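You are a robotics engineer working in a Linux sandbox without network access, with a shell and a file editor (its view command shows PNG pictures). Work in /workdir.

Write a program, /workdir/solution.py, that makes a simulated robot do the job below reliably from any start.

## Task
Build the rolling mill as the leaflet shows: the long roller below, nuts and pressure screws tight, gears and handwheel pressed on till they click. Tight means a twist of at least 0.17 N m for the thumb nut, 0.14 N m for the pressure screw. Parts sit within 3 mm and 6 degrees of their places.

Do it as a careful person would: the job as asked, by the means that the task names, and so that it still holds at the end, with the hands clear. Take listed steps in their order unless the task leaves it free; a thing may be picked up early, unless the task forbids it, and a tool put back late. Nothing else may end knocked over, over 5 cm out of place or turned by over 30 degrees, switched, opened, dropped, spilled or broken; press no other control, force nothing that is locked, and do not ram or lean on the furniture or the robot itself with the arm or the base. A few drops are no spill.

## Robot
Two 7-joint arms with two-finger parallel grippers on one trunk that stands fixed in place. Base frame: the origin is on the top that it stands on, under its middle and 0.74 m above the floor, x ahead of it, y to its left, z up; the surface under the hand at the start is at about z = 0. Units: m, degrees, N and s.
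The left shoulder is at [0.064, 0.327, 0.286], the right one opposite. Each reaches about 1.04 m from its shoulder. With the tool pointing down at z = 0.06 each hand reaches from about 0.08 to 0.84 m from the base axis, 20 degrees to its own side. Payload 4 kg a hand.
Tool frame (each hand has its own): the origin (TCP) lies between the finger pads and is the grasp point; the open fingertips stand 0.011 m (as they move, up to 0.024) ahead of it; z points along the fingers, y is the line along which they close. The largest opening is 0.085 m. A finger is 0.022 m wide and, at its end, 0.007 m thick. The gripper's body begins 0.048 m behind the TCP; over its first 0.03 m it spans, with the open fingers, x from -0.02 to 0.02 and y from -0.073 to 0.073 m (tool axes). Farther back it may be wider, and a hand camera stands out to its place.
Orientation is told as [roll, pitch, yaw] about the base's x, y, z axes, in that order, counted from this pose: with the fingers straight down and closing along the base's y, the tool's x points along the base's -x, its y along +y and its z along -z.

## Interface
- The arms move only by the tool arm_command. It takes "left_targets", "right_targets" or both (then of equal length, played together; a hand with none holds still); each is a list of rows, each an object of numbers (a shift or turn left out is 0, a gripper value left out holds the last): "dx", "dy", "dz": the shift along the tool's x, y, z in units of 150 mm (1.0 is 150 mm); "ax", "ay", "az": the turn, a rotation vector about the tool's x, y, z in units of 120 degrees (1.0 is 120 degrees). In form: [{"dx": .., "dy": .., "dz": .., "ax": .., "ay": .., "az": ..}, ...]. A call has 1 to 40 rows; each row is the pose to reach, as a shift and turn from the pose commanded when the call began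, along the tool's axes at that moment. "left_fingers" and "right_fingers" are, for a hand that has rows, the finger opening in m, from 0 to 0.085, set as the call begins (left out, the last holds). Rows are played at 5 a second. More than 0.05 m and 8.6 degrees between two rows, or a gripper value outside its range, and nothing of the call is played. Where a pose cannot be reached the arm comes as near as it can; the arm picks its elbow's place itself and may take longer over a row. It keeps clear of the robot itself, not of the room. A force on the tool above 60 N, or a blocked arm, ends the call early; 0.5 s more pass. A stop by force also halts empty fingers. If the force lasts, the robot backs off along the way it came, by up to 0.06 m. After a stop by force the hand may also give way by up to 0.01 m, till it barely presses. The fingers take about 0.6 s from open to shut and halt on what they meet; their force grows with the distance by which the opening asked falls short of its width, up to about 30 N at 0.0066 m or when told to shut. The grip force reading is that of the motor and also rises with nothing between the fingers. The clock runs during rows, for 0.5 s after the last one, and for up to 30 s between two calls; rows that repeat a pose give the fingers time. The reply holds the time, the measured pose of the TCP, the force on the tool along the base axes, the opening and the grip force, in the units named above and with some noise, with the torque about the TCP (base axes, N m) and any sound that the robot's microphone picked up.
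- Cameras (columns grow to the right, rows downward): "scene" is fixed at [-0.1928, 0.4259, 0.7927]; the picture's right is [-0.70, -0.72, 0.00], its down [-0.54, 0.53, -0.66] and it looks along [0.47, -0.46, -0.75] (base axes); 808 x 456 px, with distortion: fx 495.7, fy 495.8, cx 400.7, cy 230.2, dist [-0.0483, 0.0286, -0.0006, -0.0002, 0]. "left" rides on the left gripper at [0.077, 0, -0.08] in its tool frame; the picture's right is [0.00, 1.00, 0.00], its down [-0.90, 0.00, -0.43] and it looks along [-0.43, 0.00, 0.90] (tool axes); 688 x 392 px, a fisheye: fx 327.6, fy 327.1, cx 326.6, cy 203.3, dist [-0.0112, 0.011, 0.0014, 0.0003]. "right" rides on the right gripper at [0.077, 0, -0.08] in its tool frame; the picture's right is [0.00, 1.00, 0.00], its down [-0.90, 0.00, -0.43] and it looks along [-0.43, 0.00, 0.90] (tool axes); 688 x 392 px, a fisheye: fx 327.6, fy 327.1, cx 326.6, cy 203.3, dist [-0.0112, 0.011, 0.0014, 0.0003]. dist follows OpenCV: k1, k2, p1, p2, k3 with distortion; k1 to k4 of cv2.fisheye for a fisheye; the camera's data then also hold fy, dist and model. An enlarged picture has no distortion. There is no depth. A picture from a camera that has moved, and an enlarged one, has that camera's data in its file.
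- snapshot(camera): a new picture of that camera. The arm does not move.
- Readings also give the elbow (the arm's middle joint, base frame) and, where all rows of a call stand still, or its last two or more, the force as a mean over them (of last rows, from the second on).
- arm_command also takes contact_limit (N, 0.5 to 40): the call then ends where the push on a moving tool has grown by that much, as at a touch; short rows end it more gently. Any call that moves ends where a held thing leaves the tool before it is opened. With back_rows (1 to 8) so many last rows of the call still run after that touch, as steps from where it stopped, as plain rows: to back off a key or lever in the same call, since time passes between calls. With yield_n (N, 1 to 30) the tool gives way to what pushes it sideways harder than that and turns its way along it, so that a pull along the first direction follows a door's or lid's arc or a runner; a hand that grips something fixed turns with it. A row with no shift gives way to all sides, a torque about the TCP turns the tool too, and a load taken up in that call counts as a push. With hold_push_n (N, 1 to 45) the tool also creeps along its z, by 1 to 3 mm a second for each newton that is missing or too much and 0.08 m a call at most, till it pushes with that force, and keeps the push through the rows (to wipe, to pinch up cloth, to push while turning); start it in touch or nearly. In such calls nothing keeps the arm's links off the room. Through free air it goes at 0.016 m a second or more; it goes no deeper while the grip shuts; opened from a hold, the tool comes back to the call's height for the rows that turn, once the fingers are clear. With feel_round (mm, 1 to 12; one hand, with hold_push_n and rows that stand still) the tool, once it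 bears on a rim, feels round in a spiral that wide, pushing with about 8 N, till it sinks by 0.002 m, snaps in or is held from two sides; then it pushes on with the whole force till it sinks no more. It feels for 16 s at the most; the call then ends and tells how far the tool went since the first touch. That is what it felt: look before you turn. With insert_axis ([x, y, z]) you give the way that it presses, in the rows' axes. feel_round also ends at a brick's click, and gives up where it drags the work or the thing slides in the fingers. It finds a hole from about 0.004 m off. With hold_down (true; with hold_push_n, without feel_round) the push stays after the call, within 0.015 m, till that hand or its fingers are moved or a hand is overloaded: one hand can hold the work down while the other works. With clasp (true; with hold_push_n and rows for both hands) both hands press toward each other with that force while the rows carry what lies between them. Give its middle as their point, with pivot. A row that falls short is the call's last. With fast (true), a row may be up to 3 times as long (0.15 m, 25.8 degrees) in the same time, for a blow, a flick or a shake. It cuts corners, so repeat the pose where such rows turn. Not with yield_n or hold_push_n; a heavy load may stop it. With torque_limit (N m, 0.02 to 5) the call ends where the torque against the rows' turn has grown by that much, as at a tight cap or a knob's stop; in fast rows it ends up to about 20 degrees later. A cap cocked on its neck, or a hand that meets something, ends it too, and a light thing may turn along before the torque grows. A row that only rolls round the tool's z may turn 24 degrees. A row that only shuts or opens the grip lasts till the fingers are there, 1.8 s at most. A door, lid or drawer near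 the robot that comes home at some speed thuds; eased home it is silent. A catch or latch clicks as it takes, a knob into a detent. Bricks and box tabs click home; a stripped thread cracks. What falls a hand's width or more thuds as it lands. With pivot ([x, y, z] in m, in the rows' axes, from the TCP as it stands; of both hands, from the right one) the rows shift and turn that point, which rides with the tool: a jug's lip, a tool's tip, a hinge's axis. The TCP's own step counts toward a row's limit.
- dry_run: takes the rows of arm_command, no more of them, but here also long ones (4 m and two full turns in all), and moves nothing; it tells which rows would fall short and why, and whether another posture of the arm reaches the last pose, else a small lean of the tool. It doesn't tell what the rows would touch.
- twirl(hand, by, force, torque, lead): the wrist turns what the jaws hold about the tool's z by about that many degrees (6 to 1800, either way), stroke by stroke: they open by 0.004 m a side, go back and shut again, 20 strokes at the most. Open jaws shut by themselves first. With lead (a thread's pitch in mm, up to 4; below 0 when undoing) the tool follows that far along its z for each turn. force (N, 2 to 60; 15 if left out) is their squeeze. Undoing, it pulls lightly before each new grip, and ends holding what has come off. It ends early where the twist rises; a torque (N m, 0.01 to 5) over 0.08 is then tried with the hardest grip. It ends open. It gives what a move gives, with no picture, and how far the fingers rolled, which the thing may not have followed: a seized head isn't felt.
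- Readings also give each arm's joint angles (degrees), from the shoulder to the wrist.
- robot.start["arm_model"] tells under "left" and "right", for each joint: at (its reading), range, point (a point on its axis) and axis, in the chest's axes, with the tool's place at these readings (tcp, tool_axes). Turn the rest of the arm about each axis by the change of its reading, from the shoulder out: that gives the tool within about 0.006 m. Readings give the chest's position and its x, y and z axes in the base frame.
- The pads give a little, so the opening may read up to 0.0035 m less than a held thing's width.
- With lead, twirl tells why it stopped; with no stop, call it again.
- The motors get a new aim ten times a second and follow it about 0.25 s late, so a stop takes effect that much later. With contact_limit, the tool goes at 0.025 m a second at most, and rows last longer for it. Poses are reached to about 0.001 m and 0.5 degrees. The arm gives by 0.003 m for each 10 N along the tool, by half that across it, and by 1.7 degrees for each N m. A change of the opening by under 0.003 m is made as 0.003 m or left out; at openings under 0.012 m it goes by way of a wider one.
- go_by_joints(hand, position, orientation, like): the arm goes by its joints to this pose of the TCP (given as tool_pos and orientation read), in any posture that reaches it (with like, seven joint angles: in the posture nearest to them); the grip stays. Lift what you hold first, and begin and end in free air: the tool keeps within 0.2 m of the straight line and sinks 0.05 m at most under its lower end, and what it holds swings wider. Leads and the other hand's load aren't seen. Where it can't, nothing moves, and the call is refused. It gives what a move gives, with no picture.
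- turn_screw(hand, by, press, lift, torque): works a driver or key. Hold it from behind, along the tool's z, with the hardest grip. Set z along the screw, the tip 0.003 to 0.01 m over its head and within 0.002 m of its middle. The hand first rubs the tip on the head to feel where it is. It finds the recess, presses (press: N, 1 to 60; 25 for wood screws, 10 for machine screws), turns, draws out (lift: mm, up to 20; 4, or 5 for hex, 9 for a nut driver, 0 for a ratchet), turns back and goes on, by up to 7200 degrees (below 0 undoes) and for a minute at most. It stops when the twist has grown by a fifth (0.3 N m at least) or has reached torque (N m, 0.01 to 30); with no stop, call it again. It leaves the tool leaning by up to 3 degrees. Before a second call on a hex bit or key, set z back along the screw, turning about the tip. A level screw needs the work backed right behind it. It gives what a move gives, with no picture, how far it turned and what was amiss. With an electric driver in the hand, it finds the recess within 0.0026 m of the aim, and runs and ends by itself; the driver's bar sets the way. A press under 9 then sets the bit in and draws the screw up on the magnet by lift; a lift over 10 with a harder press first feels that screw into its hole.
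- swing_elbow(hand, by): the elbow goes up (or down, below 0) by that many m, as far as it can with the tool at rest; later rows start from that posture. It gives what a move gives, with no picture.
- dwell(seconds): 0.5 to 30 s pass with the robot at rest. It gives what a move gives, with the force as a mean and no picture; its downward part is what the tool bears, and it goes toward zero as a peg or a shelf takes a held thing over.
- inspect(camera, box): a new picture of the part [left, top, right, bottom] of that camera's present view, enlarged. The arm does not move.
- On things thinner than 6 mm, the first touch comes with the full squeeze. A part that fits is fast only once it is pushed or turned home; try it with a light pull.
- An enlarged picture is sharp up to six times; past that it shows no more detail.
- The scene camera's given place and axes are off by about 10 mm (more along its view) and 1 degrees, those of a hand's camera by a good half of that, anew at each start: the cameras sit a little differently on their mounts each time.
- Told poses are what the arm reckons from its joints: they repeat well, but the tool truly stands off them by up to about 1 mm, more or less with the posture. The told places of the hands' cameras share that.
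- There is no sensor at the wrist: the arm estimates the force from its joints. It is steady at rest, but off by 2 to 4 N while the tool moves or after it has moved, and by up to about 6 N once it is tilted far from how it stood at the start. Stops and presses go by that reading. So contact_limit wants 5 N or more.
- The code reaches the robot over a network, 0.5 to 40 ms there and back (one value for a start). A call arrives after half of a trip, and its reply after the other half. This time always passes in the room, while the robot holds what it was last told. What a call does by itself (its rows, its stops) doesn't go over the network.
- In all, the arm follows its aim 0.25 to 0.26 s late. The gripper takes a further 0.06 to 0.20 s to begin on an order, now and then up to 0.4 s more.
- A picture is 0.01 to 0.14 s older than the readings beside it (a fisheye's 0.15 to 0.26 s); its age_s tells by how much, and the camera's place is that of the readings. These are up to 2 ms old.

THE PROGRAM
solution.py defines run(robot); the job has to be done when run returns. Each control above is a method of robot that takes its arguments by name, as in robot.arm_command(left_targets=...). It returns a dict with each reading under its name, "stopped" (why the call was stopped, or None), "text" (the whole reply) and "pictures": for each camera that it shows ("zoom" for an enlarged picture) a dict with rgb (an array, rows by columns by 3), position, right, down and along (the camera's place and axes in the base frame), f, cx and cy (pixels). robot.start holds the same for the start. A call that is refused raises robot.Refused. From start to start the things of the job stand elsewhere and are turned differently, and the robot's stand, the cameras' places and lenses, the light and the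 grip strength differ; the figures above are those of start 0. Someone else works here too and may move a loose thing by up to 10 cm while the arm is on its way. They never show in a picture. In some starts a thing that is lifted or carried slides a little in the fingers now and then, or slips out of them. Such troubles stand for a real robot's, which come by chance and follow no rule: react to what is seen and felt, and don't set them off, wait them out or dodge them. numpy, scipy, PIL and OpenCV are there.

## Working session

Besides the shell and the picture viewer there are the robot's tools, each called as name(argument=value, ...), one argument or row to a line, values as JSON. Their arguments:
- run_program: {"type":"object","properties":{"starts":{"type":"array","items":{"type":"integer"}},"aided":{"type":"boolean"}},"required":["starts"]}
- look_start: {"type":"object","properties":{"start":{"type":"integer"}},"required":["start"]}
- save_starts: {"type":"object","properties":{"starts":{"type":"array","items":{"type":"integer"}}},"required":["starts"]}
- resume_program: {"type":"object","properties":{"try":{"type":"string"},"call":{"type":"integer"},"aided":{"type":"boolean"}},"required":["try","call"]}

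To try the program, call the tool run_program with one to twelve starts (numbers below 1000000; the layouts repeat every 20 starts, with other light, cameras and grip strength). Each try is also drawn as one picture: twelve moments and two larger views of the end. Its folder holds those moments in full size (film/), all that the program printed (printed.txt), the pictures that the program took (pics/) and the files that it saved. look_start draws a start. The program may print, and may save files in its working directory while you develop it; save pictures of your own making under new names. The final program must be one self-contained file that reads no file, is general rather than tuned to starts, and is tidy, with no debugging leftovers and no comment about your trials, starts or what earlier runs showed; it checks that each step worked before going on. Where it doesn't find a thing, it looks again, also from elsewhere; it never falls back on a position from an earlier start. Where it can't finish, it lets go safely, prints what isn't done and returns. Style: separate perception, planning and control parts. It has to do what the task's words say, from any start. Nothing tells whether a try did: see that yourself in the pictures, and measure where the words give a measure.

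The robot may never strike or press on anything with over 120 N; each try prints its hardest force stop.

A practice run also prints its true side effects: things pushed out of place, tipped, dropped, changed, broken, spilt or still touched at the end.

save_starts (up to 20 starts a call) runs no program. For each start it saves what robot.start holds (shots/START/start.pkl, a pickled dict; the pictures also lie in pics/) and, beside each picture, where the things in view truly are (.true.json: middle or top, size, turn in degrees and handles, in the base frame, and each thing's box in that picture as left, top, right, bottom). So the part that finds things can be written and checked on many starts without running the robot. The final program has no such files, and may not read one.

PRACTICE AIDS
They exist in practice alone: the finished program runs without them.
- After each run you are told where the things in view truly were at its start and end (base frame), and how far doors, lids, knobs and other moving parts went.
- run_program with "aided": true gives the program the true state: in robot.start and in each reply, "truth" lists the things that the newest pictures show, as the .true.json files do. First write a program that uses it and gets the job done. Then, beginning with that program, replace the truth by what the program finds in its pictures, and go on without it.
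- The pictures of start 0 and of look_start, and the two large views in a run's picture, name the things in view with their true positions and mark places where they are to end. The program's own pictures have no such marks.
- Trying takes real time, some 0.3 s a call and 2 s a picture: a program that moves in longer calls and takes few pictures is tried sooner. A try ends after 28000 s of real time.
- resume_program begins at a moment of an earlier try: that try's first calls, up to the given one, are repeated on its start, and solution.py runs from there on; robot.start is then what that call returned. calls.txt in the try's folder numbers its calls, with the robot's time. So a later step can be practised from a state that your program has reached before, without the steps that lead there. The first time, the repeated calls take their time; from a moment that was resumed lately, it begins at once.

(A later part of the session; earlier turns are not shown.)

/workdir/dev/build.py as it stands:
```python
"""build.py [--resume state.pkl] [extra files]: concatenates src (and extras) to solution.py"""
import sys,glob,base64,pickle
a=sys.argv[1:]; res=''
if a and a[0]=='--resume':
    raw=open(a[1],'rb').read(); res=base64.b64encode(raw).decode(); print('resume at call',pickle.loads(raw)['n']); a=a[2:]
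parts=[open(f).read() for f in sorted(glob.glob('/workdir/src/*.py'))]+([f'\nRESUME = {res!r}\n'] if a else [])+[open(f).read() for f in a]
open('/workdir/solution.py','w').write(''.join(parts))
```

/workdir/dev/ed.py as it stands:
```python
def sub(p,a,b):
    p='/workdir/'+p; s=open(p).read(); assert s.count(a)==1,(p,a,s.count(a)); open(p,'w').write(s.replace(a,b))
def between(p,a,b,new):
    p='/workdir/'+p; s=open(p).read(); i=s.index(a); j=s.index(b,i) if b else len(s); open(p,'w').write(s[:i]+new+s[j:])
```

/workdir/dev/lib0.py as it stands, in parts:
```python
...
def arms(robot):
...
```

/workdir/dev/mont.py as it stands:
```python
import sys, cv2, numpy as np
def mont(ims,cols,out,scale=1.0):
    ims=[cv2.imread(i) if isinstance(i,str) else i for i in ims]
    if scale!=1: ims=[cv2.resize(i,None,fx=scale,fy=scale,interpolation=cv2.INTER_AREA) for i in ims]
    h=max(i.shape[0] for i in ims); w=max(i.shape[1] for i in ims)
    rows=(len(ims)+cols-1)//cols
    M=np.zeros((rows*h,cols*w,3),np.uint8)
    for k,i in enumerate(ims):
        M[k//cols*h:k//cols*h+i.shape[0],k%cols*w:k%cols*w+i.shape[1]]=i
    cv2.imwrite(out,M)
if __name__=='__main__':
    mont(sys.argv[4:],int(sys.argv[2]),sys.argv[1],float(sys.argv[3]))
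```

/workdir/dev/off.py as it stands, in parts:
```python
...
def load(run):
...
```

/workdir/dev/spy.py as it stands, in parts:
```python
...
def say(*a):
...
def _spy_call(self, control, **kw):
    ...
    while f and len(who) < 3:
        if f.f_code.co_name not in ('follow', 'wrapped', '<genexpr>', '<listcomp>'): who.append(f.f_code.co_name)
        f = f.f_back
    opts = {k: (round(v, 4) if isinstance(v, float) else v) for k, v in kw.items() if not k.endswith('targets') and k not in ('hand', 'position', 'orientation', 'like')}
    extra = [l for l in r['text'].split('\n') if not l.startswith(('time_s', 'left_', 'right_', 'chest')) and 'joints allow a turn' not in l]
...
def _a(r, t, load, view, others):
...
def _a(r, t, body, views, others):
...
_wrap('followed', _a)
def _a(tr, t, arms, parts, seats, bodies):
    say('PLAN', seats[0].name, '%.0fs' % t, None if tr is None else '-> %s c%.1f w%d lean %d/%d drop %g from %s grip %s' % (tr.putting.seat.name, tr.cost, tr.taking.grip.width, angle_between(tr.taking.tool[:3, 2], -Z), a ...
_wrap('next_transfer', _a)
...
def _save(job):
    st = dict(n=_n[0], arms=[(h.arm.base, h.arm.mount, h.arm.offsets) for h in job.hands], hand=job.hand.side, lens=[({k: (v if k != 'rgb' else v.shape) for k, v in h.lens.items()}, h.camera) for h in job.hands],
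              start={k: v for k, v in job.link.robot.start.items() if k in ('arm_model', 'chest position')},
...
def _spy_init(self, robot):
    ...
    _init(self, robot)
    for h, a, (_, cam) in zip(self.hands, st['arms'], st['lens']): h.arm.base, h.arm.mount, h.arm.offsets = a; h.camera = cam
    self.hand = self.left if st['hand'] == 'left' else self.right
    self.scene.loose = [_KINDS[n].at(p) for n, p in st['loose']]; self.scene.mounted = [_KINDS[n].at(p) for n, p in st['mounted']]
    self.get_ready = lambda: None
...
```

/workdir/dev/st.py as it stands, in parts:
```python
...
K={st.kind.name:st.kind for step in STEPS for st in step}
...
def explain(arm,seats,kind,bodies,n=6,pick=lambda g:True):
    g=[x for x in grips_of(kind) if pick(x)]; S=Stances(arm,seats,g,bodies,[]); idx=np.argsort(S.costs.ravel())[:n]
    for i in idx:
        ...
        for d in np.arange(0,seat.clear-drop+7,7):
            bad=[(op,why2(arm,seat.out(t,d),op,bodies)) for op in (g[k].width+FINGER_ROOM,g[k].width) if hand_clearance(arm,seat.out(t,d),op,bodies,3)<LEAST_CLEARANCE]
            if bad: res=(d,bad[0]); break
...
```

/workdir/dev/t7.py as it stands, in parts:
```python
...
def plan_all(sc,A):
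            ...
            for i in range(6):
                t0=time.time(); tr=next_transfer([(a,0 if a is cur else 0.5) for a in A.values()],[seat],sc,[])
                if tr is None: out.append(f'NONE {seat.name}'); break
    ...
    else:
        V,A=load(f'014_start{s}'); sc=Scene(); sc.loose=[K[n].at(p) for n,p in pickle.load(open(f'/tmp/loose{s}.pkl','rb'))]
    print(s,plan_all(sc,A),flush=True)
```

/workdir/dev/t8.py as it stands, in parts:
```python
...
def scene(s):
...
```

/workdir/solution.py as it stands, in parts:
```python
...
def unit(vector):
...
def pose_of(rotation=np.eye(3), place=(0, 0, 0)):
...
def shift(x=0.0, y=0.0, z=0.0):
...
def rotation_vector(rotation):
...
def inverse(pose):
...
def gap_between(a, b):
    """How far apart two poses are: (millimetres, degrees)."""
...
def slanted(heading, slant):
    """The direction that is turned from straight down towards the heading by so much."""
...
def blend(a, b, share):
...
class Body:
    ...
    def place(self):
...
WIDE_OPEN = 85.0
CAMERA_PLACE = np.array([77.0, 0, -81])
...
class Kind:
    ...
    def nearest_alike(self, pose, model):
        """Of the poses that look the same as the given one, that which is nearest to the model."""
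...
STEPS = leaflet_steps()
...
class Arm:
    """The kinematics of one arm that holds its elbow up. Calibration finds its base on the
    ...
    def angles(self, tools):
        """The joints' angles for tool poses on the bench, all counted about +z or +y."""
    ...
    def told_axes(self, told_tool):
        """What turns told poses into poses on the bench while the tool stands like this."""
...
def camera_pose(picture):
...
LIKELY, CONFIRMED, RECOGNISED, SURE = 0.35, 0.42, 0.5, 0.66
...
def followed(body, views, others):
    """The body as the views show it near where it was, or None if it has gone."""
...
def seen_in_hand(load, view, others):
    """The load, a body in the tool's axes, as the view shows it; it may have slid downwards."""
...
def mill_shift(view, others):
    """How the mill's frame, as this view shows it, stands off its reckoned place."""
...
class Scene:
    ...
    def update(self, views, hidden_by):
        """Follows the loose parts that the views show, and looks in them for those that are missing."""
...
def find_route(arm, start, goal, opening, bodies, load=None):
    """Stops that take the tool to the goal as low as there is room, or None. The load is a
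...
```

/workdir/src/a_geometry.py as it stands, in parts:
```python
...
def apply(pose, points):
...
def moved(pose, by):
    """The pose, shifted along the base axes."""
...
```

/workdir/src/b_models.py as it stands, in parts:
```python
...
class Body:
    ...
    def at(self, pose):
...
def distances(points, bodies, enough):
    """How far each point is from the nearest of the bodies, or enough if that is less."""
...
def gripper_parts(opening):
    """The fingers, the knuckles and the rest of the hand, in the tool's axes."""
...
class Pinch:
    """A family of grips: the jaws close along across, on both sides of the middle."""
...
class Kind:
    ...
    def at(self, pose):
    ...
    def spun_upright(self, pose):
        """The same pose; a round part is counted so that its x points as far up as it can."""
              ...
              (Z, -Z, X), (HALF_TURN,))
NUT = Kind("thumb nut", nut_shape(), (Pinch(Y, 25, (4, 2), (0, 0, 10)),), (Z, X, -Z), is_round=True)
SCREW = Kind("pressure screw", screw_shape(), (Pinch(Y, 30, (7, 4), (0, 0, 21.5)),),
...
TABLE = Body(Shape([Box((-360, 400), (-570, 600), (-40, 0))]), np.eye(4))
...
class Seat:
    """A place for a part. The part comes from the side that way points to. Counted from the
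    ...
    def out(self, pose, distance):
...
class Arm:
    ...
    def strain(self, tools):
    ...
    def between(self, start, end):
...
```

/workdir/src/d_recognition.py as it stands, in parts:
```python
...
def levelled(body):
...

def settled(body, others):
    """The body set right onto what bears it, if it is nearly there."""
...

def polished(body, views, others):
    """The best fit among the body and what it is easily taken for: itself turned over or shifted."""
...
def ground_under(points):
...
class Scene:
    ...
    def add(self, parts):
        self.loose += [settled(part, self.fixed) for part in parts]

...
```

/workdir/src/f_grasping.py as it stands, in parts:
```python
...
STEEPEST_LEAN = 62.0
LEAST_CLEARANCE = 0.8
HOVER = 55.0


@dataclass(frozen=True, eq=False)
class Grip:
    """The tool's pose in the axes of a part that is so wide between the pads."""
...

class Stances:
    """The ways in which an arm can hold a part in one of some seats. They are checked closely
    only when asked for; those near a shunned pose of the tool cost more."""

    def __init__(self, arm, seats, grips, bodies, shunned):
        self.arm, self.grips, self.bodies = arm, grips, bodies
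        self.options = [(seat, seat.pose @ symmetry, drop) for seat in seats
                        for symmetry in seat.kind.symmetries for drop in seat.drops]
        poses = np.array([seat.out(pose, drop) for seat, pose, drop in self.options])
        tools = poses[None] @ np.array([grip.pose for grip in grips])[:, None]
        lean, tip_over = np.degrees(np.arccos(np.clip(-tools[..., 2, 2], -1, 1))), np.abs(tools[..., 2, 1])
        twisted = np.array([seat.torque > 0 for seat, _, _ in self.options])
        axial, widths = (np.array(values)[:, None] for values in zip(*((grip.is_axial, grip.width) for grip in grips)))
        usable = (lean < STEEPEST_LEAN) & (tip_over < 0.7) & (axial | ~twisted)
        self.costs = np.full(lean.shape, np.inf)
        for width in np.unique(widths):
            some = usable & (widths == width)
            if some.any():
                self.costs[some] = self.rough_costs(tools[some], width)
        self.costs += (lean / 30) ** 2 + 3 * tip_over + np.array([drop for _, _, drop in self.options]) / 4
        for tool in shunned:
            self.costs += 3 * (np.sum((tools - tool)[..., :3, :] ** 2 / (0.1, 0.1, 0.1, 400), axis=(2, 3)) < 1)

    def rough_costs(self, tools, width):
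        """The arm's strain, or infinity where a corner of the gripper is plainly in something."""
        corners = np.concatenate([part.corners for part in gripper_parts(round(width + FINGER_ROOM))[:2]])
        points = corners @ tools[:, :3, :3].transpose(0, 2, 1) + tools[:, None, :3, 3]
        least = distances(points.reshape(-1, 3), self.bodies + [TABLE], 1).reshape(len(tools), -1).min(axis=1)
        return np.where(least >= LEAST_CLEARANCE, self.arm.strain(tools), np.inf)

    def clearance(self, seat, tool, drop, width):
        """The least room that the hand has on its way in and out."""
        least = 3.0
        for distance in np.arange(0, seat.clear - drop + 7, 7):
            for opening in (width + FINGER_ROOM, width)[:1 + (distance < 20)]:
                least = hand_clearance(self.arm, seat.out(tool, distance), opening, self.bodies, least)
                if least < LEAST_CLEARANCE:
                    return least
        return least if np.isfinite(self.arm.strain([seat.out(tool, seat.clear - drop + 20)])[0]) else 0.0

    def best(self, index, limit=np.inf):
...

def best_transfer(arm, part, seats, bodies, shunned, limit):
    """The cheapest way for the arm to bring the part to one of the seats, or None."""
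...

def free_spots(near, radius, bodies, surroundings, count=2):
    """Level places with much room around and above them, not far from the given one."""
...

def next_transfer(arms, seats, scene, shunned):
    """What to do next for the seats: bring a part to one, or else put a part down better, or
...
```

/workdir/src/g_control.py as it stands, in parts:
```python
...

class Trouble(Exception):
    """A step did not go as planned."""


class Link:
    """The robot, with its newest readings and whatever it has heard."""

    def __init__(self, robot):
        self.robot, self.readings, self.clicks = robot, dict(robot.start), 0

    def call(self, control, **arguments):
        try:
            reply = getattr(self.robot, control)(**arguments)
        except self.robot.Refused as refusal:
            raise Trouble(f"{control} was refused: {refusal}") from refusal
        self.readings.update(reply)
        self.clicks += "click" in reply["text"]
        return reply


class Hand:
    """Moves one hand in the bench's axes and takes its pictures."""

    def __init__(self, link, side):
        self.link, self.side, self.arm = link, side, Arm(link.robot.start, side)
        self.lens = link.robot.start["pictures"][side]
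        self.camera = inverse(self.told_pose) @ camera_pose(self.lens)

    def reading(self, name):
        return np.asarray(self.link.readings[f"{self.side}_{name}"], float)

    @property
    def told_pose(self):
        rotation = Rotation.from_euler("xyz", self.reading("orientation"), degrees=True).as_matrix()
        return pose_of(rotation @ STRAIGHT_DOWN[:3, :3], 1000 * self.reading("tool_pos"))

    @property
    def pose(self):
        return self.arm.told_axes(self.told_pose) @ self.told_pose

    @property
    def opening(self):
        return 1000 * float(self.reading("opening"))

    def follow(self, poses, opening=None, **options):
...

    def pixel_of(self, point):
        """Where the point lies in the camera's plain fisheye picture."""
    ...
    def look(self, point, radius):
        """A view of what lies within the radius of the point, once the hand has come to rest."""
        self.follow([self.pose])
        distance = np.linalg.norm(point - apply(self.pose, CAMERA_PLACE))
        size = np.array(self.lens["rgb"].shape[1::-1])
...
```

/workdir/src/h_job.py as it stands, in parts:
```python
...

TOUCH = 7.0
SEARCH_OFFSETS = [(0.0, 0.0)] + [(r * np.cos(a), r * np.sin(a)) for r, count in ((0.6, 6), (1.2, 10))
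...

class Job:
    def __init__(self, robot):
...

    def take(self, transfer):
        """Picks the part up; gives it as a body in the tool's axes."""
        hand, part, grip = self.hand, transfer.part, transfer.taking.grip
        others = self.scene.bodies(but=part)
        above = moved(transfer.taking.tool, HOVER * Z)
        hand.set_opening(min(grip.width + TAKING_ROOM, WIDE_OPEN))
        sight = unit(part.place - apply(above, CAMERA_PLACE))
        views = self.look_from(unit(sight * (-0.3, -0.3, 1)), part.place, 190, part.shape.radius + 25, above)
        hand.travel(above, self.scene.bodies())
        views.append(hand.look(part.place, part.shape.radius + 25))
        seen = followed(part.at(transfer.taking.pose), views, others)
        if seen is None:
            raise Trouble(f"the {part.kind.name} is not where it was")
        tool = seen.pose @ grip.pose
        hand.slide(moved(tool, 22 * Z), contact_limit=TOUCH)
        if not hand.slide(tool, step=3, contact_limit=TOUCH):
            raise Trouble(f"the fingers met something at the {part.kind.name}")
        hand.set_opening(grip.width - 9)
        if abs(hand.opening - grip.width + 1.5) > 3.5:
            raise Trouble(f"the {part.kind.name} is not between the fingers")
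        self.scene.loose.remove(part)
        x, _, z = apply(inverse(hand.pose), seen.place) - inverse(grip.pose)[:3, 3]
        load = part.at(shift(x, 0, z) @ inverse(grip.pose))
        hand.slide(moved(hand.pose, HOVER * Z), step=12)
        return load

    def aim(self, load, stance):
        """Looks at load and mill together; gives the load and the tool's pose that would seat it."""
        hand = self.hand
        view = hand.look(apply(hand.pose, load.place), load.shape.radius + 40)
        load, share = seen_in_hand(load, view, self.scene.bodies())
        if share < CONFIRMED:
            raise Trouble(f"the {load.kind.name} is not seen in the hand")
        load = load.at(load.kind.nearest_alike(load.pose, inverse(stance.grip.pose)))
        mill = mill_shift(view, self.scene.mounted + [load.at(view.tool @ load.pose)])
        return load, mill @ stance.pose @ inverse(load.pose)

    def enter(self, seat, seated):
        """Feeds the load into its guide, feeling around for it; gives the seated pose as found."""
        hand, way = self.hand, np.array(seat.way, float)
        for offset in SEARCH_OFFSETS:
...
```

```bash
cd /workdir/dev && python - <<'E'
from ed import *
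between('src/d_recognition.py','def settled(','def polished(','''def settled(body):
    """The body set right onto the board or the table, if it is nearly there."""
    body = levelled(body)
    skin = apply(body.pose, body.shape.skin(2.5))
    gap = np.min(skin[:, 2] - ground_under(skin))
    return body.at(moved(body.pose, -gap * Z)) if abs(gap) < 2.5 else body


''')
sub('src/d_recognition.py',"[settled(part, self.fixed) for part in parts]","[settled(part) for part in parts]")
sub('src/b_models.py',"(Pinch(Y, 25, (4, 2), (0, 0, 10)),)","(Pinch(Y, 25, (4, 2), (0, 0, 10), (-6, 0, 6)),)")
sub('src/f_grasping.py',"LEAST_CLEARANCE = 0.8\n","CLEARANCES = (0.8, -0.3)\n")
between('src/f_grasping.py','class Stances:','@dataclass(frozen=True, eq=False)\nclass Transfer','''class Stances:
    """The ways in which an arm can hold a part in one of some seats, clear of the bodies by the
    margin. They are checked closely only when asked for."""

    def __init__(self, arm, seats, bodies, margin):
        self.arm, self.grips, self.bodies, self.margin = arm, grips_of(seats[0].kind), bodies, margin
        self.options = [(seat, seat.pose @ symmetry, drop) for seat in seats
                        for symmetry in seat.kind.symmetries for drop in seat.drops]
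        poses = np.array([seat.out(pose, drop) for seat, pose, drop in self.options])
        self.tools = tools = poses[None] @ np.array([grip.pose for grip in self.grips])[:, None]
        lean, tip_over = np.degrees(np.arccos(np.clip(-tools[..., 2, 2], -1, 1))), np.abs(tools[..., 2, 1])
        axial, widths = np.array([(grip.is_axial, grip.width) for grip in self.grips]).T[..., None]
        usable = (lean < STEEPEST_LEAN) & (tip_over < 0.7) & ((axial > 0) | (seats[0].torque == 0))
        self.costs = np.full(lean.shape, np.inf)
        for width in np.unique(widths):
            some = usable & (widths == width)
            if some.any():
                self.costs[some] = self.rough_costs(tools[some], width)
        self.costs += (lean / 30) ** 2 + 3 * tip_over + np.array([drop for _, _, drop in self.options]) / 4

    def rough_costs(self, tools, width):
        """The arm's strain, or infinity where a corner of the gripper is plainly in something."""
        fingers, knuckles, _ = gripper_parts(round(width + FINGER_ROOM))
        corners = np.concatenate([fingers.corners[fingers.corners[:, 2] > 0], knuckles.corners[-20:]])
        points = corners @ tools[:, :3, :3].transpose(0, 2, 1) + tools[:, None, :3, 3]
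        least = distances(points.reshape(-1, 3), self.bodies + [TABLE], 1).reshape(len(tools), -1).min(axis=1)
        return np.where(least >= self.margin, self.arm.strain(tools), np.inf)

    def shun(self, tools):
        """Makes the stances dearer in which the tool stands much like one of these."""
        for tool in tools:
            self.costs += 3 * (np.sum((self.tools - tool)[..., :3, :] ** 2 / (0.1, 0.1, 0.1, 400), axis=(2, 3)) < 1)

    def clearance(self, seat, tool, drop, width):
        """The least room that the hand has on its way in and out."""
        least = 3.0
        for distance in np.arange(0, seat.clear - drop + 7, 7):
            for opening in (width + FINGER_ROOM, width)[:1 + (distance < 20)]:
                least = hand_clearance(self.arm, seat.out(tool, distance), opening, self.bodies, least)
                if least < self.margin:
                    return least
        return least if np.isfinite(self.arm.strain([seat.out(tool, seat.clear - drop + 20)])[0]) else -np.inf

    def best(self, index, limit):
        """The cheapest stance with that grip, if there is one below the limit."""
        grip, best = self.grips[index], None
        for k in np.argsort(self.costs[index])[:20]:
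            if self.costs[index, k] >= limit:
                break
            seat, pose, drop = self.options[k]
            least = self.clearance(seat, self.tools[index, k], drop, grip.width)
            cost = self.costs[index, k] + 3 - least
            if least >= self.margin and cost < limit:
                best, limit = Stance(seat, pose, drop, grip, cost), cost
        return best


''')
between('src/f_grasping.py','def best_transfer(','def free_spots(','')
between('src/f_grasping.py','def next_transfer(',None,'''class Planner:
    """Chooses the next transfer. The arms come with what it costs to call on each; the shunned
    poses of the tool have led to trouble before."""

    def __init__(self, scene, arms, shunned, margin):
        self.scene, self.arms, self.shunned, self.margin = scene, arms, shunned, margin

    def best_transfer(self, arm, part, seats, limit):
        """The cheapest way below the limit for the arm to bring the part to one of the seats."""
        lying = Seat("place", part.kind, part.kind.spun_upright(part.pose), HOVER)
        taking, putting = (Stances(arm, some, self.scene.bodies(but=part), self.margin) for some in ([lying], seats))
        for stances in (taking, putting):
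            stances.shun(self.shunned)
        grip_costs, least_putting = np.array([grip.cost for grip in taking.grips]), putting.costs.min(axis=1)
        bounds, best = grip_costs + least_putting + taking.costs.min(axis=1), None
        for k in np.argsort(bounds):
            if bounds[k] >= limit:
                break
            take = taking.best(k, limit - grip_costs[k] - least_putting[k])
            put = take and putting.best(k, limit - grip_costs[k] - take.cost)
            if put:
                best = Transfer(arm, part, take, put)
                limit = best.cost
        return best

    def cheapest(self, choices):
        best, limit = None, np.inf
        for part, arm, seats in choices:
            transfer = seats and self.best_transfer(arm, part, seats, limit - self.arms[arm])
            if transfer:
                best, limit = transfer, transfer.cost + self.arms[arm]
        return best

    def put_downs(self, part, goal, ranks):
        groups = zip(*(resting_seats(arm, part, goal, self.scene.bodies(but=part)) for arm in self.arms))
        for seats in itertools.islice(groups, *ranks):
            yield self.cheapest(zip(itertools.repeat(part), self.arms, seats))

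    def transfers(self, seat):
        """What would help to fill the seat, the best first: to bring a part there, to put a part
        down better, or to take away what hems it in."""
        parts = sorted((part for part in self.scene.loose if part.kind is seat.kind),
                       key=lambda part: turn_needed(seat.kind, part.pose[2, :3], seat.pose))
        yield self.cheapest(itertools.product(parts, self.arms, [[seat]]))
        for ranks, part in itertools.product(((0, 1), (1, 3)), parts):
            yield from self.put_downs(part, seat.pose, ranks)
            gaps = {other: other.distance(part.place) for other in self.scene.loose if other is not part}
            for other in sorted((other for other in gaps if gaps[other] < 45), key=gaps.get):
                yield from self.put_downs(other, other.pose, ranks)


def next_transfer(scene, arms, shunned, seat):
    """The next transfer for the seat, with room to spare if it can be had; or None."""
    planners = (Planner(scene, arms, shunned, margin) for margin in CLEARANCES)
    return next((transfer for planner in planners for transfer in planner.transfers(seat) if transfer), None)
''')
sub('dev/t7.py',"next_transfer([(a,0 if a is cur else 0.5) for a in A.values()],[seat],sc,[])","next_transfer(sc,{a:0 if a is cur else 0.5 for a in A.values()},[],seat)")
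sub('dev/t7.py',"sc.loose=[K[n].at(p) for n,p in pickle.load(open(f'/tmp/loose{s}.pkl','rb'))]","sc.add([K[n].at(p) for n,p in pickle.load(open(f'/tmp/loose{s}.pkl','rb'))])")
sub('dev/st.py',"g=[x for x in grips_of(kind) if pick(x)]; S=Stances(arm,seats,g,bodies,[]); idx","S=Stances(arm,seats,bodies,0.8); g=S.grips; S.costs[[not pick(x) for x in g]]=np.inf; idx")
sub('dev/st.py',"<LEAST_CLEARANCE","<0.8")
E
export OMP_NUM_THREADS=1 OPENBLAS_NUM_THREADS=1; (timeout -s INT 250 python t7.py ../runs/015_start12/state00.pkl 1 >/tmp/o1 2>&1 &  timeout -s INT 250 python t7.py 2 4 > /tmp/o2 2>&1; wait); sleep 1; cut -c1-1200 /tmp/o1; echo; cut -c1-1200 /tmp/o2
```

```text
../runs/015_start12/state00.pkl lower R c4 w22 l0/0 d5 1s | lower L c10 w22 l14/14 d10 1s | long >tall  free L c2 w22 l15/15 d1 1s | long  L c2 w30 l0/0 d0.5 0s | middl L c3 w22 l15/15 d0.5 2s | middl R c3 w22 l0/0 d0.5 1s | short R c1 w30 l0/0 d0.5 0s | upper L c7 w22 l15/14 d9.5 1s | upper>short free L c6 w22 l30/29 d1 2s | upper L c8 w22 l14/14 d9.5 0s | top b L c1 w29 l0/0 d0.5 0s | thumb R c2 w25 l0/0 d0 1s | thumb>thumb free R c1 w25 l0/0 d1 2s | thumb>thumb free R c8 w25 l45/44 d1 2s | thumb R c1 w25 l0/0 d0 0s | press>press free L c2 w30 l14/0 d1 2s | press>press cup L c4 w30 l29/44 d1 0s | press R c0 w30 l0/0 d0 0s | press>press free L c1 w30 l15/15 d1 2s | press>press cup L c4 w30 l29/44 d1 0s | press R c0 w30 l0/0 d0 0s | brass R c5 w30 l15/14 d0 5s | black L c5 w30 l11/14 d0 4s | handw L c4 w75 l14/33 d0 3s
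1 lower R c13 w22 l30/29 d15 0s | lower>short free R c8 w33 l12/30 d1 2s | lower R c3 w22 l0/0 d5 2s | long  R c1 w30 l0/0 d0.5 0s | middl R c2 w22 l0/0 d0.5 2s | middl R c3 w22 l14/14 d0.5 2s | short R c2 w30 l14/14 d0.5 0s | upper R c6 w22 l0/0 d9.5 2s | upper R c6 w22 l0/0 d9.5 1s | top b R c3 w29 l14/14 d0.5 0s | thumb L c1 w25 l0/0 d0 1s | thumb L c1 w25 l0/0 d0 0s | press>press cup R c5 w30 l36/30 d1 3s | press L c0 w30 l0/0 d0 1s | press>press free R c0 w30 l0/0 d1 1s | press>press cup R c3 w30 l29/44 d1 2s | press L c0 w30 l0/0 d0 0s | brass L c7 w30 l14/14 d0 3s | black L c9 w30 l14/14 d0 2s | handw R c5 w75 l33/33 d0 2s

2 lower R c3 w22 l0/0 d5 2s | lower>short free R c8 w33 l11/30 d1 2s | lower>short free R c12 w33 l30/59 d4 2s | lower R c4 w22 l0/0 d5 1s | long  R c2 w30 l0/0 d0.5 0s | middl R c2 w22 l0/0 d0.5 2s | middl L c3 w22 l0/0 d0.5 1s | short R c2 w30 l0/0 d0.5 0s | upper R c6 w22 l0/0 d9.5 2s | upper R c6 w22 l0/0 d9.5 1s | top b R c2 w29 l14/14 d0.5 0s | thumb>thumb free L c2 w25 l5/14 d1 1s | thumb R c0 w25 l0/0 d0 0s | thumb>thumb free R c2 w25 l18/0 d1 3s | thumb>thumb free R c7 w25 l45/44 d4 3s | thumb R c1 w25 l0/0 d0 1s | press>press cup L c4 w30 l29/44 d1 1s | press L c0 w30 l0/0 d0 0s | press>press cup R c6 w30 l20/59 d1 1s | press L c0 w30 l0/0 d0 0s | brass L c5 w30 l13/14 d0 3s | black L c7 w30 l13/14 d0 4s | handw R c6 w75 l33/33 d0 2s
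4 lower R c4 w22 l0/0 d5 2s | lower>short free L c5 w33 l0/0 d1 1s | lower L c3 w22 l0/0 d5 1s | long  L c2 w30 l0/0 d0.5 0s | middl R c8 w22 l44/44 d3 1s | middl>tall  free R c13 w33 l45/44 d1 2s | middl R c3 w22 l0/0 d0.5 1s | short R c1 w30 l0/0 d0.5 0s | upper L c7 w22 l14/14 d9.5 1s | upper>short free L c6 w22 l29/29 d1 2s | upper L c8 w22 l14/14 d9.5 0s | top b L c1 w29 l0/0 d0.5 0s | thumb L c1 w25 l0/0 d0 0s | thumb L c1 w25 l0/0 d0 0s | press>press cup L c5 w30 l29/44 d1 0s | press R c0 w30 l0/0 d0 0s | press>press cup R c7 w30 l32/44 d1 1s | press R c0 w30 l0/0 d0 0s | brass R c5 w30 l15/14 d0 3s | black L c5 w30 l14/14 d0 4s | handw L c4 w75 l14/33 d0 2s
```

```bash
cd /workdir/dev && python - <<'E'
from ed import *
between('src/g_control.py','class Link:','    @property\n    def is_parked','''class Link:
    """The robot and its newest readings."""

    def __init__(self, robot):
        self.robot, self.readings = robot, dict(robot.start)

    def call(self, control, **arguments):
        try:
            reply = getattr(self.robot, control)(**arguments)
        except self.robot.Refused as refusal:
            raise Refusal(f"{control} was refused: {refusal}") from refusal
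        self.readings.update(reply)
        return reply


class Hand:
    """Moves one hand in the bench's axes and takes its pictures."""

    def __init__(self, link, side):
        self.link, self.side, self.arm = link, side, Arm(link.robot.start, side)
        self.lens = link.robot.start["pictures"][side]
        self.camera = inverse(self.told_pose) @ camera_pose(self.lens)
        self.commanded = self.told_pose

    def reading(self, name):
        return np.asarray(self.link.readings[f"{self.side}_{name}"], float)

    @property
    def told_pose(self):
        rotation = Rotation.from_euler("xyz", self.reading("orientation"), degrees=True).as_matrix()
        return pose_of(rotation @ STRAIGHT_DOWN[:3, :3], 1000 * self.reading("tool_pos"))

    @property
    def pose(self):
        return self.arm.told_axes(self.told_pose) @ self.told_pose

    @property
    def opening(self):
        return 1000 * float(self.reading("opening"))

    def holds(self, width):
        return abs(self.opening - width + 1) < 3.5

    def as_told(self, pose):
        return inverse(self.arm.told_axes(inverse(self.arm.base) @ pose)) @ pose

    def command(self, poses, **options):
        """Plays told poses as the rows of one call."""
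        steps = [inverse(self.commanded) @ pose for pose in poses]
        numbers = [np.r_[step[:3, 3] / 150, rotation_vector(step[:3, :3]) / 120].tolist() for step in steps]
        rows = [dict(zip(("dx", "dy", "dz", "ax", "ay", "az"), row)) for row in numbers]
        reply = self.link.call("arm_command", **{f"{self.side}_targets": rows}, **options)
        strayed = reply["stopped"] or "hold_push_n" in options or gap_between(self.told_pose, poses[-1])[0] > 6
        self.commanded = self.told_pose if strayed else poses[-1]
        return reply

    def follow(self, poses, **options):
        """Goes through the poses; false if it was stopped on the way."""
        batches = (poses[k:k + 24] for k in range(0, len(poses), 24))
        return not any(self.command([self.as_told(pose) for pose in batch], **options)["stopped"] for batch in batches)

    def slide(self, goal, step=25, **options):
        """Goes straight to the goal, by rows no longer than step; false if it was stopped."""
        start = self.arm.told_axes(self.commanded) @ self.commanded
        distance, angle = gap_between(start, goal)
        count = int(max(distance / step, angle / 5)) + 1
        return self.follow([blend(start, goal, (k + 1) / count) for k in range(count)], **options)

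    def ease(self, goal, step):
        """Goes gently towards the goal; gives how far short of it the tool has met something."""
        for _ in range(4):
            before = self.pose
            if self.slide(goal, step, contact_limit=TOUCH) or gap_between(before, self.pose)[0] < 2:
                break
            step = min(step, 1.5)
        return gap_between(self.pose, goal)[0]

    def press(self, direction, force, feel=None):
        """Pushes that way, feeling around so far for a hole; tells whether something clicked."""
        axis = (direction @ self.pose[:3, :3]).tolist()
        options = dict(feel_round=feel) if feel else {}
        return "click" in self.command([self.commanded] * 5, hold_push_n=force, insert_axis=axis, **options)["text"]

    def twirl(self, degrees, torque, lead):
        reply = self.link.call("twirl", hand=self.side, by=degrees, force=25, torque=torque, lead=lead)
        self.commanded = self.told_pose
        return reply

    def set_opening(self, opening):
        self.command([self.commanded] * 4, **{f"{self.side}_fingers": min(opening, WIDE_OPEN) / 1000})

    def go_by_joints(self, goal):
        """Goes to the goal with all joints turning evenly; false if it was stopped."""
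        told = self.as_told(goal)
        orientation = Rotation.from_matrix(told[:3, :3] @ STRAIGHT_DOWN[:3, :3]).as_euler("xyz", degrees=True)
        try:
            reply = self.link.call("go_by_joints", hand=self.side, position=(told[:3, 3] / 1000).tolist(),
                                   orientation=orientation.tolist(),
                                   like=(self.arm.angles([goal])[0] * self.arm.signs).tolist())
        except Refusal:
            return self.follow(self.arm.between(self.pose, goal))
        self.commanded = self.told_pose if reply["stopped"] else told
        return not reply["stopped"]

    def can_travel(self, goal, bodies):
        return find_route(self.arm, self.pose, goal, self.opening, bodies) is not None

    def travel(self, goal, bodies, load=None):
        route = find_route(self.arm, self.pose, goal, self.opening, bodies, load)
        if route is None:
            raise Trouble(f"the {self.side} arm has no free way")
        if not all(map(self.go_by_joints, route)) or max(gap_between(self.pose, goal)) > 5:
            raise Trouble(f"the {self.side} arm was stopped on its way")

''')
between('src/g_control.py','    @property\n    def is_parked','    def pixel_of','')
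sub('src/g_control.py',"        self.follow([self.pose])\n","        self.command([self.commanded])\n")
sub('src/g_control.py','''
class Trouble(Exception):
    """A step did not go as planned."""
''','''TOUCH = 6.0


class Trouble(Exception):
    """A step did not go as planned."""


class Refusal(Trouble):
    """The robot would not take a call."""
''')
between('src/h_job.py','TOUCH = 7.0','class Job:','')
sub('src/h_job.py',"        self.hand = self.left\n","        self.hand, self.shunned = self.left, []\n")
between('src/h_job.py','    def take(self',None,'''    def take(self, transfer):
        """Picks the part up; gives it as a body in the tool's axes."""
        hand, part, grip = self.hand, transfer.part, transfer.taking.grip
        others = self.scene.bodies(but=part)
        above = moved(transfer.taking.tool, HOVER * Z)
        hand.set_opening(grip.width + FINGER_ROOM)
        sight = unit(part.place - apply(above, CAMERA_PLACE))
        views = self.look_from(unit(sight * (-0.3, -0.3, 1)), part.place, 190, part.shape.radius + 25, above)
        hand.travel(above, self.scene.bodies())
        views.append(hand.look(part.place, part.shape.radius + 25))
        seen = followed(part.at(transfer.taking.pose), views, others)
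        if seen is None:
            raise Trouble(f"the {part.kind.name} is not where it was")
        tool = seen.pose @ grip.pose
        hand.ease(moved(tool, 22 * Z), 5)
        if hand.ease(tool, 2.5) > 2:
            raise Trouble(f"the fingers met something at the {part.kind.name}")
        hand.set_opening(grip.width - 9)
        if not hand.holds(grip.width):
            raise Trouble(f"the {part.kind.name} is not between the fingers")
        self.scene.loose.remove(part)
        x, _, z = apply(inverse(hand.pose), seen.place) - inverse(grip.pose)[:3, 3]
        load = part.at(shift(x, 0, z) @ inverse(grip.pose))
        hand.slide(moved(tool, HOVER * Z), step=10)
        return load

    def aim(self, load, stance):
        """Looks at load and mill together; gives the load and the tool's pose that would seat it."""
        hand = self.hand
        view = hand.look(apply(hand.pose, load.place), load.shape.radius + 40)
        load, share = seen_in_hand(load, view, self.scene.bodies())
        if share < CONFIRMED:
            raise Trouble(f"the {load.kind.name} is not seen in the hand")
        load = load.at(load.kind.nearest_alike(load.pose, inverse(stance.grip.pose)))
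        mill = mill_shift(view, self.scene.mounted + [load.at(view.tool @ load.pose)])
        return load, mill @ stance.pose @ inverse(load.pose)

    def feed(self, seat, seated, drop):
        """Feeds the load into its guide, feeling around where it catches; gives the seated pose as found."""
        hand, way = self.hand, np.array(seat.way, float)
        for _ in range(3):
            inside = seat.out(seated, max(seat.entry - 4, drop))
            if hand.ease(inside, 1) < 1.5 and hand.ease(seat.out(seated, drop), 2) < 1.5:
                return seated
            hand.press(-way, 8, feel=3)
            offset = hand.pose[:3, 3] - seated[:3, 3]
            seated = moved(seated, offset - (offset @ way) * way)
        raise Trouble(f"the {seat.name} does not go in")

    def screw_on(self, seat, seated):
        hand = self.hand
        hand.ease(seat.out(seated, seat.entry - 6), 1)
        hand.press(-Z, 8, feel=2)
        for _ in range(4):
            reply = hand.twirl(1800, 1.4 * seat.torque, seat.lead)
            if reply["stopped"]:
                break

    def press_on(self, seat, seated):
        hand, way = self.hand, np.array(seat.way, float)
        hand.ease(seat.out(seated, seat.entry - 4), 1)
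        for force in (12, 20, 30, 40):
            if hand.press(-way, force, feel=2):
                break

    def put(self, load, stance):
        hand, seat = self.hand, stance.seat
        seated = stance.pose @ inverse(load.pose)
        hand.travel(seat.out(seated, seat.clear), self.scene.bodies(), load)
        load, seated = self.aim(load, stance)
        if seat.entry:
            hand.ease(seat.out(seated, seat.entry + 5), 4)
            load, seated = self.aim(load, stance)
        if seat.torque:
            self.screw_on(seat, seated)
        elif seat.clicks:
            self.press_on(seat, seated)
        elif seat.entry:
            seated = self.feed(seat, seated, stance.drop)
        else:
            hand.ease(seat.out(seated, stance.drop), 2.5)
        hand.set_opening(stance.grip.width + FINGER_ROOM)
        hand.slide(seat.out(seated, seat.clear + 10), step=10)

    def inspect(self, part):
        """The part as two views show it, or None if it isn't near its place."""
        bodies, radius = self.scene.bodies(), part.shape.radius + 20
        heading = np.degrees(np.arctan2(*(part.place - apply(self.hand.pose, CAMERA_PLACE))[1::-1]))
        views = [self.hand.look(part.place, radius)]
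        views += self.look_from(slanted(heading + 150, 25), part.place, 230, radius)
        return followed(part, views, self.scene.bodies(but=part))

    def mount(self, seat):
        for _ in range(6):
            arms = {hand.arm: 0 if hand is self.hand else 0.5 for hand in self.hands}
            transfer = next_transfer(self.scene, arms, self.shunned, seat)
            if transfer is None:
                raise Trouble(f"there is no way to bring a {seat.kind.name}")
            self.call_on(next(hand for hand in self.hands if hand.arm is transfer.arm))
            self.put(self.take(transfer), transfer.putting)
            part = transfer.part.at(transfer.putting.pose)
            if transfer.putting.seat is seat:
                self.scene.mounted.append(part)
                self.inspect(part)
                return
            self.scene.loose.append(part)


def run(robot):
    job = Job(robot)
    job.get_ready()
    for step in STEPS:
        for seat in step:
            job.mount(seat)
''')
sub('dev/spy.py',"def _a(tr, t, arms, parts, seats, bodies):\n    say('PLAN', seats[0].name,","def _a(tr, t, scene, arms, shunned, seat):\n    say('PLAN', seat.name,")
sub('dev/spy.py',"not in ('follow', 'wrapped',","not in ('follow', 'command', 'slide', 'wrapped',")
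sub('dev/spy.py',"'position', 'orientation', 'like')","'position', 'orientation', 'like', 'insert_axis')")
sub('dev/spy.py',"h.arm.base, h.arm.mount, h.arm.offsets = a; h.camera = cam","h.arm.base, h.arm.mount, h.arm.offsets = a; h.camera = cam; h.commanded = st.get('cmd', {}).get(h.side, h.told_pose)")
sub('dev/spy.py',"hand=job.hand.side,","hand=job.hand.side, cmd={h.side: h.commanded for h in job.hands},")
E
cd .. && python dev/build.py --resume runs/015_start0/state00.pkl dev/spy.py && python -c "import ast;ast.parse(open('solution.py').read())"
```

```text
resume at call 104
```

resume_program(
  try="015_start0",
  call=104,
)

```text
start 0: the program ran to its end; ended at 686 s after 270 calls; force stops 0; side effects: none; picture: runs/017_start0/film.png
truly, at the start (base frame, m): short bearing block middle [0.128, 0.174, 0.007], turned -6.0 degrees; tall bearing block middle [0.231, 0.079, 0.027], turned 124.0 degrees; short bearing block middle [0.23, 0.222, 0.019], turned -90.0 degrees; short bearing block middle [0.312, 0.274, 0.019], turned 59.0 degrees; tall bearing block middle [0.353, 0.054, 0.027], turned -171.0 degrees; short bearing block middle [0.292, 0.222, 0.019], turned -90.0 degrees; long roller middle [0.38, 0.158, 0.027], turned 180.0 degrees; short roller middle [0.4, -0.254, 0.027], turned 180.0 degrees; top bridge middle [0.323, -0.248, 0.027], turned -90.0 degrees; brass gear middle [0.245, -0.224, 0.027], turned 180.0 degrees; black gear middle [0.245, -0.279, 0.027], turned 180.0 degrees; handwheel middle [0.245, -0.34, 0.05], turned 180.0 degrees; thumb nut middle [0.165, -0.1, 0.008], turned -178.0 degrees; pressure screw middle [0.121, -0.241, 0.011], turned -139.0 degrees; thumb nut middle [0.242, 0.147, 0.02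], turned -123.0 degrees; pressure screw middle [0.198, 0.021, 0.021], turned -154.0 degrees
truly, at the end (base frame, m): short bearing block middle [0.325, -0.006, 0.053], turned 90.0 degrees; tall bearing block middle [0.325, -0.006, 0.075], turned -90.0 degrees; short bearing block middle [0.325, -0.006, 0.098], turned 90.0 degrees; short bearing block middle [0.325, -0.09, 0.053], turned 90.0 degrees; tall bearing block middle [0.325, -0.09, 0.075], turned 90.0 degrees; short bearing block middle [0.325, -0.09, 0.098], turned 90.0 degrees; long roller middle [0.325, -0.062, 0.06], turned 180.0 degrees; short roller middle [0.325, -0.054, 0.09], turned 180.0 degrees; top bridge middle [0.325, -0.048, 0.116], turned -90.0 degrees; brass gear middle [0.245, -0.224, 0.027], turned 180.0 degrees; black gear middle [0.245, -0.279, 0.027], turned 180.0 degrees; handwheel middle [0.245, -0.34, 0.05], turned 180.0 degrees; thumb nut middle [0.165, -0.1, 0.008], turned -178.0 degrees; pressure screw middle [0.121, -0.241, 0.011], turned -139.0 degrees; thumb nut middle [0.239, 0.148, 0.02], turned -133.0 degrees; pressure screw middle [0.197, 0.021, 0.021], turned -154.0 degrees
```

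```bash
cd /workdir && cat > dev/lg.sh <<'E'
#!/bin/bash
# lg.sh RUN : the log without routine moves
grep -v 'go_by_joints.*o[0-9.]* *$' /workdir/runs/$1/log.txt | grep -v 'mill shift' | sed "s/{'contact_limit': 6.0}//; s/<mount//; s/array//g; s/bearing //; s/  */ /g; s/'[a-z]*_fingers': //" | cut -c1-${2:-170}
E
chmod +x dev/lg.sh; dev/lg.sh 017_start0 | grep -v 'set_opening<take\|take *at\|<take' | tail -100
```

```text
CHECKPOINT 3 call 192
PLAN middle block 2s -> middle bearing block c2.3 w22 lean 0/0 drop 0.5 from [ 28. 102. 27.] grip [ 0. 0. 26.54]
followed tall block 2 ('0.88', ([-0.04, -0.11, 0.59]), ([-0. , -0. , -0.24]))
 #204 365s R take<_spy_mount at [ 27.58 102.24 109.66] F[-1. 1. -0.] o22.9 
in hand tall block share 0.89 change [-0.08 0.02 0.38] [ 0.08 0.37 -0.1 ]
 #210 376s R ease<put at [ -0.36 -42.23 156.07] F[-2. -1. -0.] o22.9 
in hand tall block share 0.90 change [-0.07 0.07 0.05] [ 0.01 -0.07 -0.04]
 #213 379s R ease<feed<put at [ 0.12 -41.9 147.37] F[-2. -1. 0.] o22.9 
 #214 384s R ease<feed<put at [ 0.23 -42.14 102.69] F[-0. -3. -1.] o22.9 
 #215 386s R set_opening<put {0.0303} at [ 0.23 -42.04 102.69] F[-1. -2. -0.] o30.3 
 #216 388s R put<_spy_mount at [ 0.2 -42.04 194.25] F[-1. -0. 1.] o30.3 
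followed tall block 2 ('0.86', ([-0.31, -0.52, 1.18]), ([0. , 0. , 0.03]))
CHECKPOINT 4 call 221
PLAN middle block 2s -> middle bearing block c2.3 w22 lean 0/0 drop 0.5 from [-94. 127. 27.] grip [ 0. 0. 26.54]
followed tall block 2 ('0.92', ([ 0.11, -0.26, 0.16]), ([-0. , 0. , -0.02]))
 #233 421s R take<_spy_mount at [-94.05 126.59 109.14] F[-2. -1. -2.] o22.9 
in hand tall block share 0.89 change [-0.09 0.27 0.57] [-0.12 0.18 -0.03]
 #239 436s R ease<put at [ 0.13 41.23 156.99] F[-1. 0. -1.] o22.9 
in hand tall block share 0.88 change [-0.06 -0.09 -0.04] [-0.07 0.38 0.11]
 #242 439s R ease<feed<put at [ -0.38 41.67 147.7 ] F[-1. -1. -1.] o22.9 
 #243 445s R ease<feed<put at [ -0.27 41.68 102.12] F[-2. -2. 0.] o22.9 
 #244 446s R set_opening<put {0.0303} at [ -0.27 41.68 102.12] F[-2. -2. 0.] o30.3 
 #245 449s R put<_spy_mount at [ -0.5 41.66 194.79] F[-2. 0. 1.] o30.3 
followed tall block 2 ('0.80', ([-0.1 , 0.17, 0.58]), ([ 0. , -0. , -0.13]))
CHECKPOINT 5 call 250
PLAN short roller 0s -> short roller c1.7 w30 lean 0/0 drop 0.5 from [ 75. -200. 27.] grip [ 0. 0. 15.55]
followed short roller 2 ('0.63', ([ 0.28, -0.34, -1.15]), ([ 0. , -0. , -0.17]))
 #261 471s R take<_spy_mount at [ 75.08 -200.74 96.64] F[-1. -2. -3.] o30.0 
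in hand short roller share 0.69 change [ 0. 0.45 -0.22] [-0. -1.22 0.04]
 #267 480s R ease<put at [ -0.46 -0.7 124.98] F[-1. -1. -3.] o30.0 
in hand short roller share 0.70 change [-0.01 -0.43 0.18] [ 0. 0.03 -0.02]
 #270 483s R ease<feed<put at [ -0.28 -0.48 116.28] F[-2. -1. -3.] o30.0 
 #271 485s R ease<feed<put at [ -0.01 -0.34 105.99] F[-2. -2. -3.] o30.0 
 #272 487s R set_opening<put {0.0375} at [ -0.01 -0.34 105.89] F[-1. -1. 1.] o37.4 
 #273 489s R put<_spy_mount at [ -0.75 -0.76 181.95] F[-1. 1. 1.] o37.4 
followed short roller 2 ('0.65', ([-0.21, 0.57, 0.41]), ([ 0. , -0. , -0.18]))
CHECKPOINT 6 call 278
PLAN upper block 2s -> upper bearing block c6.3 w22 lean 0/0 drop 9.5 from [-33. 270. 19.] grip [ 0. 0. 24.04]
followed short block 2 ('0.86', ([-0.05, -0.54, 0. ]), ([-0. , 0. , -0.39]))
 #289 528s R take<_spy_mount at [-33.49 269.29 98.34] F[-1. -0. 1.] o22.9 
in hand short block share 0.79 change [-0.03 -0.09 0.69] [-0.05 0.1 0.18]
 #295 542s R ease<put at [ 0.82 -41.79 145.67] F[-2. -2. -1.] o22.9 
in hand short block share 0.75 change [-0.04 0.27 -0.39] [ 0.04 0.26 -0.02]
 #298 546s R ease<feed<put at [ 0.8 -41.85 136.58] F[-2. -2. -1.] o22.9 
 #299 547s R ease<feed<put at [ 0.79 -42.03 130.58] F[-0. -1. -1.] o22.9 
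 #300 548s R set_opening<put {0.0303} at [ 0.79 -42.03 130.58] F[-1. -1. -0.] o30.0 
 #301 550s R put<_spy_mount at [ 0.78 -41.7 183.16] F[-2. -1. -0.] o30.0 
followed short block 2 ('0.89', ([ 0.18, -0.47, 1.26]), ([-0. , 0. , -0.26]))
CHECKPOINT 7 call 306
PLAN upper block 1s -> upper bearing block c6.3 w22 lean 0/0 drop 9.5 from [-95. 270. 19.] grip [ 0. 0. 24.04]
followed short block 2 ('0.89', ([ 0.03, -0.68, -0.25]), ([-0. , 0. , -0.07]))
 #317 574s R take<_spy_mount at [-94.98 269.82 98.09] F[ 0. -1. -1.] o22.9 
in hand short block share 0.84 change [-0.01 -0.09 0.4 ] [-0.01 0.02 0. ]
 #323 588s R ease<put at [ 0.3 42.06 146. ] F[-1. -1. 1.] o22.9 
in hand short block share 0.85 change [-0.02 0.11 0.11] [-0.02 0.06 0.05]
 #326 592s R ease<feed<put at [ 0.28 41.98 137.1 ] F[-2. -2. -0.] o22.9 
 #327 593s R ease<feed<put at [ 0.17 42.2 130.7 ] F[-0. -2. 0.] o22.9 
 #328 594s R set_opening<put {0.0303} at [ 0.17 42.2 130.7 ] F[-1. -1. 1.] o30.0 
 #329 596s R put<_spy_mount at [ 0.66 42.48 183.78] F[-1. 0. 0.] o30.0 
followed short block 2 ('0.87', ([0.12, 0.36, 0.94]), ([ 0. , -0. , 0.22]))
CHECKPOINT 8 call 334
PLAN top bridge 0s -> top bridge c2.0 w29 lean 14/14 drop 0.5 from [ -2. -200. 20.] grip [ 1.29 0. 23.43]
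followed top bridge 2 ('0.84', ([ 0.44, -0.01, 0.58]), ([ 0. , -0. , 0.06]))
 #345 628s R take<_spy_mount at [ -1.69 -195.24 98.71] F[-0. -0. -3.] o30.0 
in hand top bridge share 0.85 change [0.06 0.2 0.69] [ 0.04 0.31 -0.05]
 #351 634s R ease<put at [ 0.22 4.49 159.87] F[-1. 0. -3.] o30.0 
in hand top bridge share 0.87 change [-0.05 -0.06 -0.04] [-0.05 -0.02 0.03]
 #354 638s R ease<feed<put at [ -0.09 4.31 150.87] F[-1. -2. -2.] o30.0 
 #355 640s R ease<feed<put at [ 0.49 4.65 132.86] F[ 0. -0. -2.] o30.0 
 #356 642s R set_opening<put {0.037} at [ 0.49 4.65 132.76] F[ 0. -1. 1.] o36.6 
 #357 643s R put<_spy_mount at [ 0.13 4.46 177.37] F[-1. -0. -0.] o36.6 
followed top bridge 2 ('0.81', ([ 0.4 , 0.14, -0.21]), ([-0. , -0. , -0.03]))
CHECKPOINT 9 call 362
PLAN thumb nut 1s -> thumb nut c0.6 w25 lean 0/0 drop 0 from [-83. 195. 12.] grip [-0. 0. 29.92]
followed thumb nut 2 ('0.57', ([ 0.51, -0.6 , -0.75]), ([0., 0., 0.]))
 #373 685s R take<_spy_mount at [-82.13 195.15 96.38] F[-2. -1. -1.] o24.8 
 #374 686s R go_by_joints<travel<put at [-82.23 195.05 95.98] F[-2. -1. -1.] o15.5 STOP stopped (right hand): the held thing left the tool; the commanded pose is now the 
Traceback (most recent call last):
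 File "solution.py", line 1875, in run
 try: _run(robot)
 ~~~~^^^^^^^
 File "solution.py", line 1791, in run
 job.mount(seat)
 ~~~~~~~~~^^^^^^
 File "solution.py", line 1871, in <lambda>
 self.mount = lambda seat: None if any(b.kind is seat.kind and np.linalg.norm(b.place - seat.pose[:3, 3]) < 6 for b in self.scene.mounted) else Job.mount(self, seat)
 ~~~~~~~~~^^^^^^^^^^^^
 File "solution.py", line 1857, in _spy_mount
 _save(self); return _mount(self, seat)
 ~~~~~~^^^^^^^^^^^^
 File "solution.py", line 1777, in mount
 self.put(self.take(transfer), transfer.putting)
 ~~~~~~~~^^^^^^^^^^^^^^^^^^^^^^^^^^^^^^^^^^^^^^^
 File "solution.py", line 1746, in put
 hand.travel(seat.out(seated, seat.clear), self.scene.bodies(), load)
 ~~~~~~~~~~~^^^^^^^^^^^^^^^^^^^^^^^^^^^^^^^^^^^^^^^^^^^^^^^^^^^^^^^^^
 File "solution.py", line 1593, in travel
 raise Trouble(f"the {self.side} arm was stopped on its way")
<run_path>.Trouble: the right arm was stopped on its way
```

```bash
cd /workdir && grep -h 'STOP' runs/017_start0/log.txt | cut -c1-700; ls runs/017_start0 | tail -8 | tr '\n' ' '; cd runs/017_start0; python ../../dev/mont.py /tmp/a.png 3 0.6 $(ls v036*follow* v037*follow* v035[0-9]*hand* | tail -6)
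```

```text
  #374 686s R go_by_joints<travel<put  at [-82.23 195.05  95.98] F[-2. -1. -1.] o15.5 STOP stopped (right hand): the held thing left the tool; the commanded pose is now the measured one stopped (right hand): the held thing left the tool; the commanded pose is now the measured one
v0341_follow0.jpg v0341_follow1.jpg v0350_hand.jpg v0353_hand.jpg v0362_follow0.jpg v0362_follow1.jpg v0369_follow0.jpg v0369_follow1.jpg ls: cannot access 'v037*follow*': No such file or directory
```

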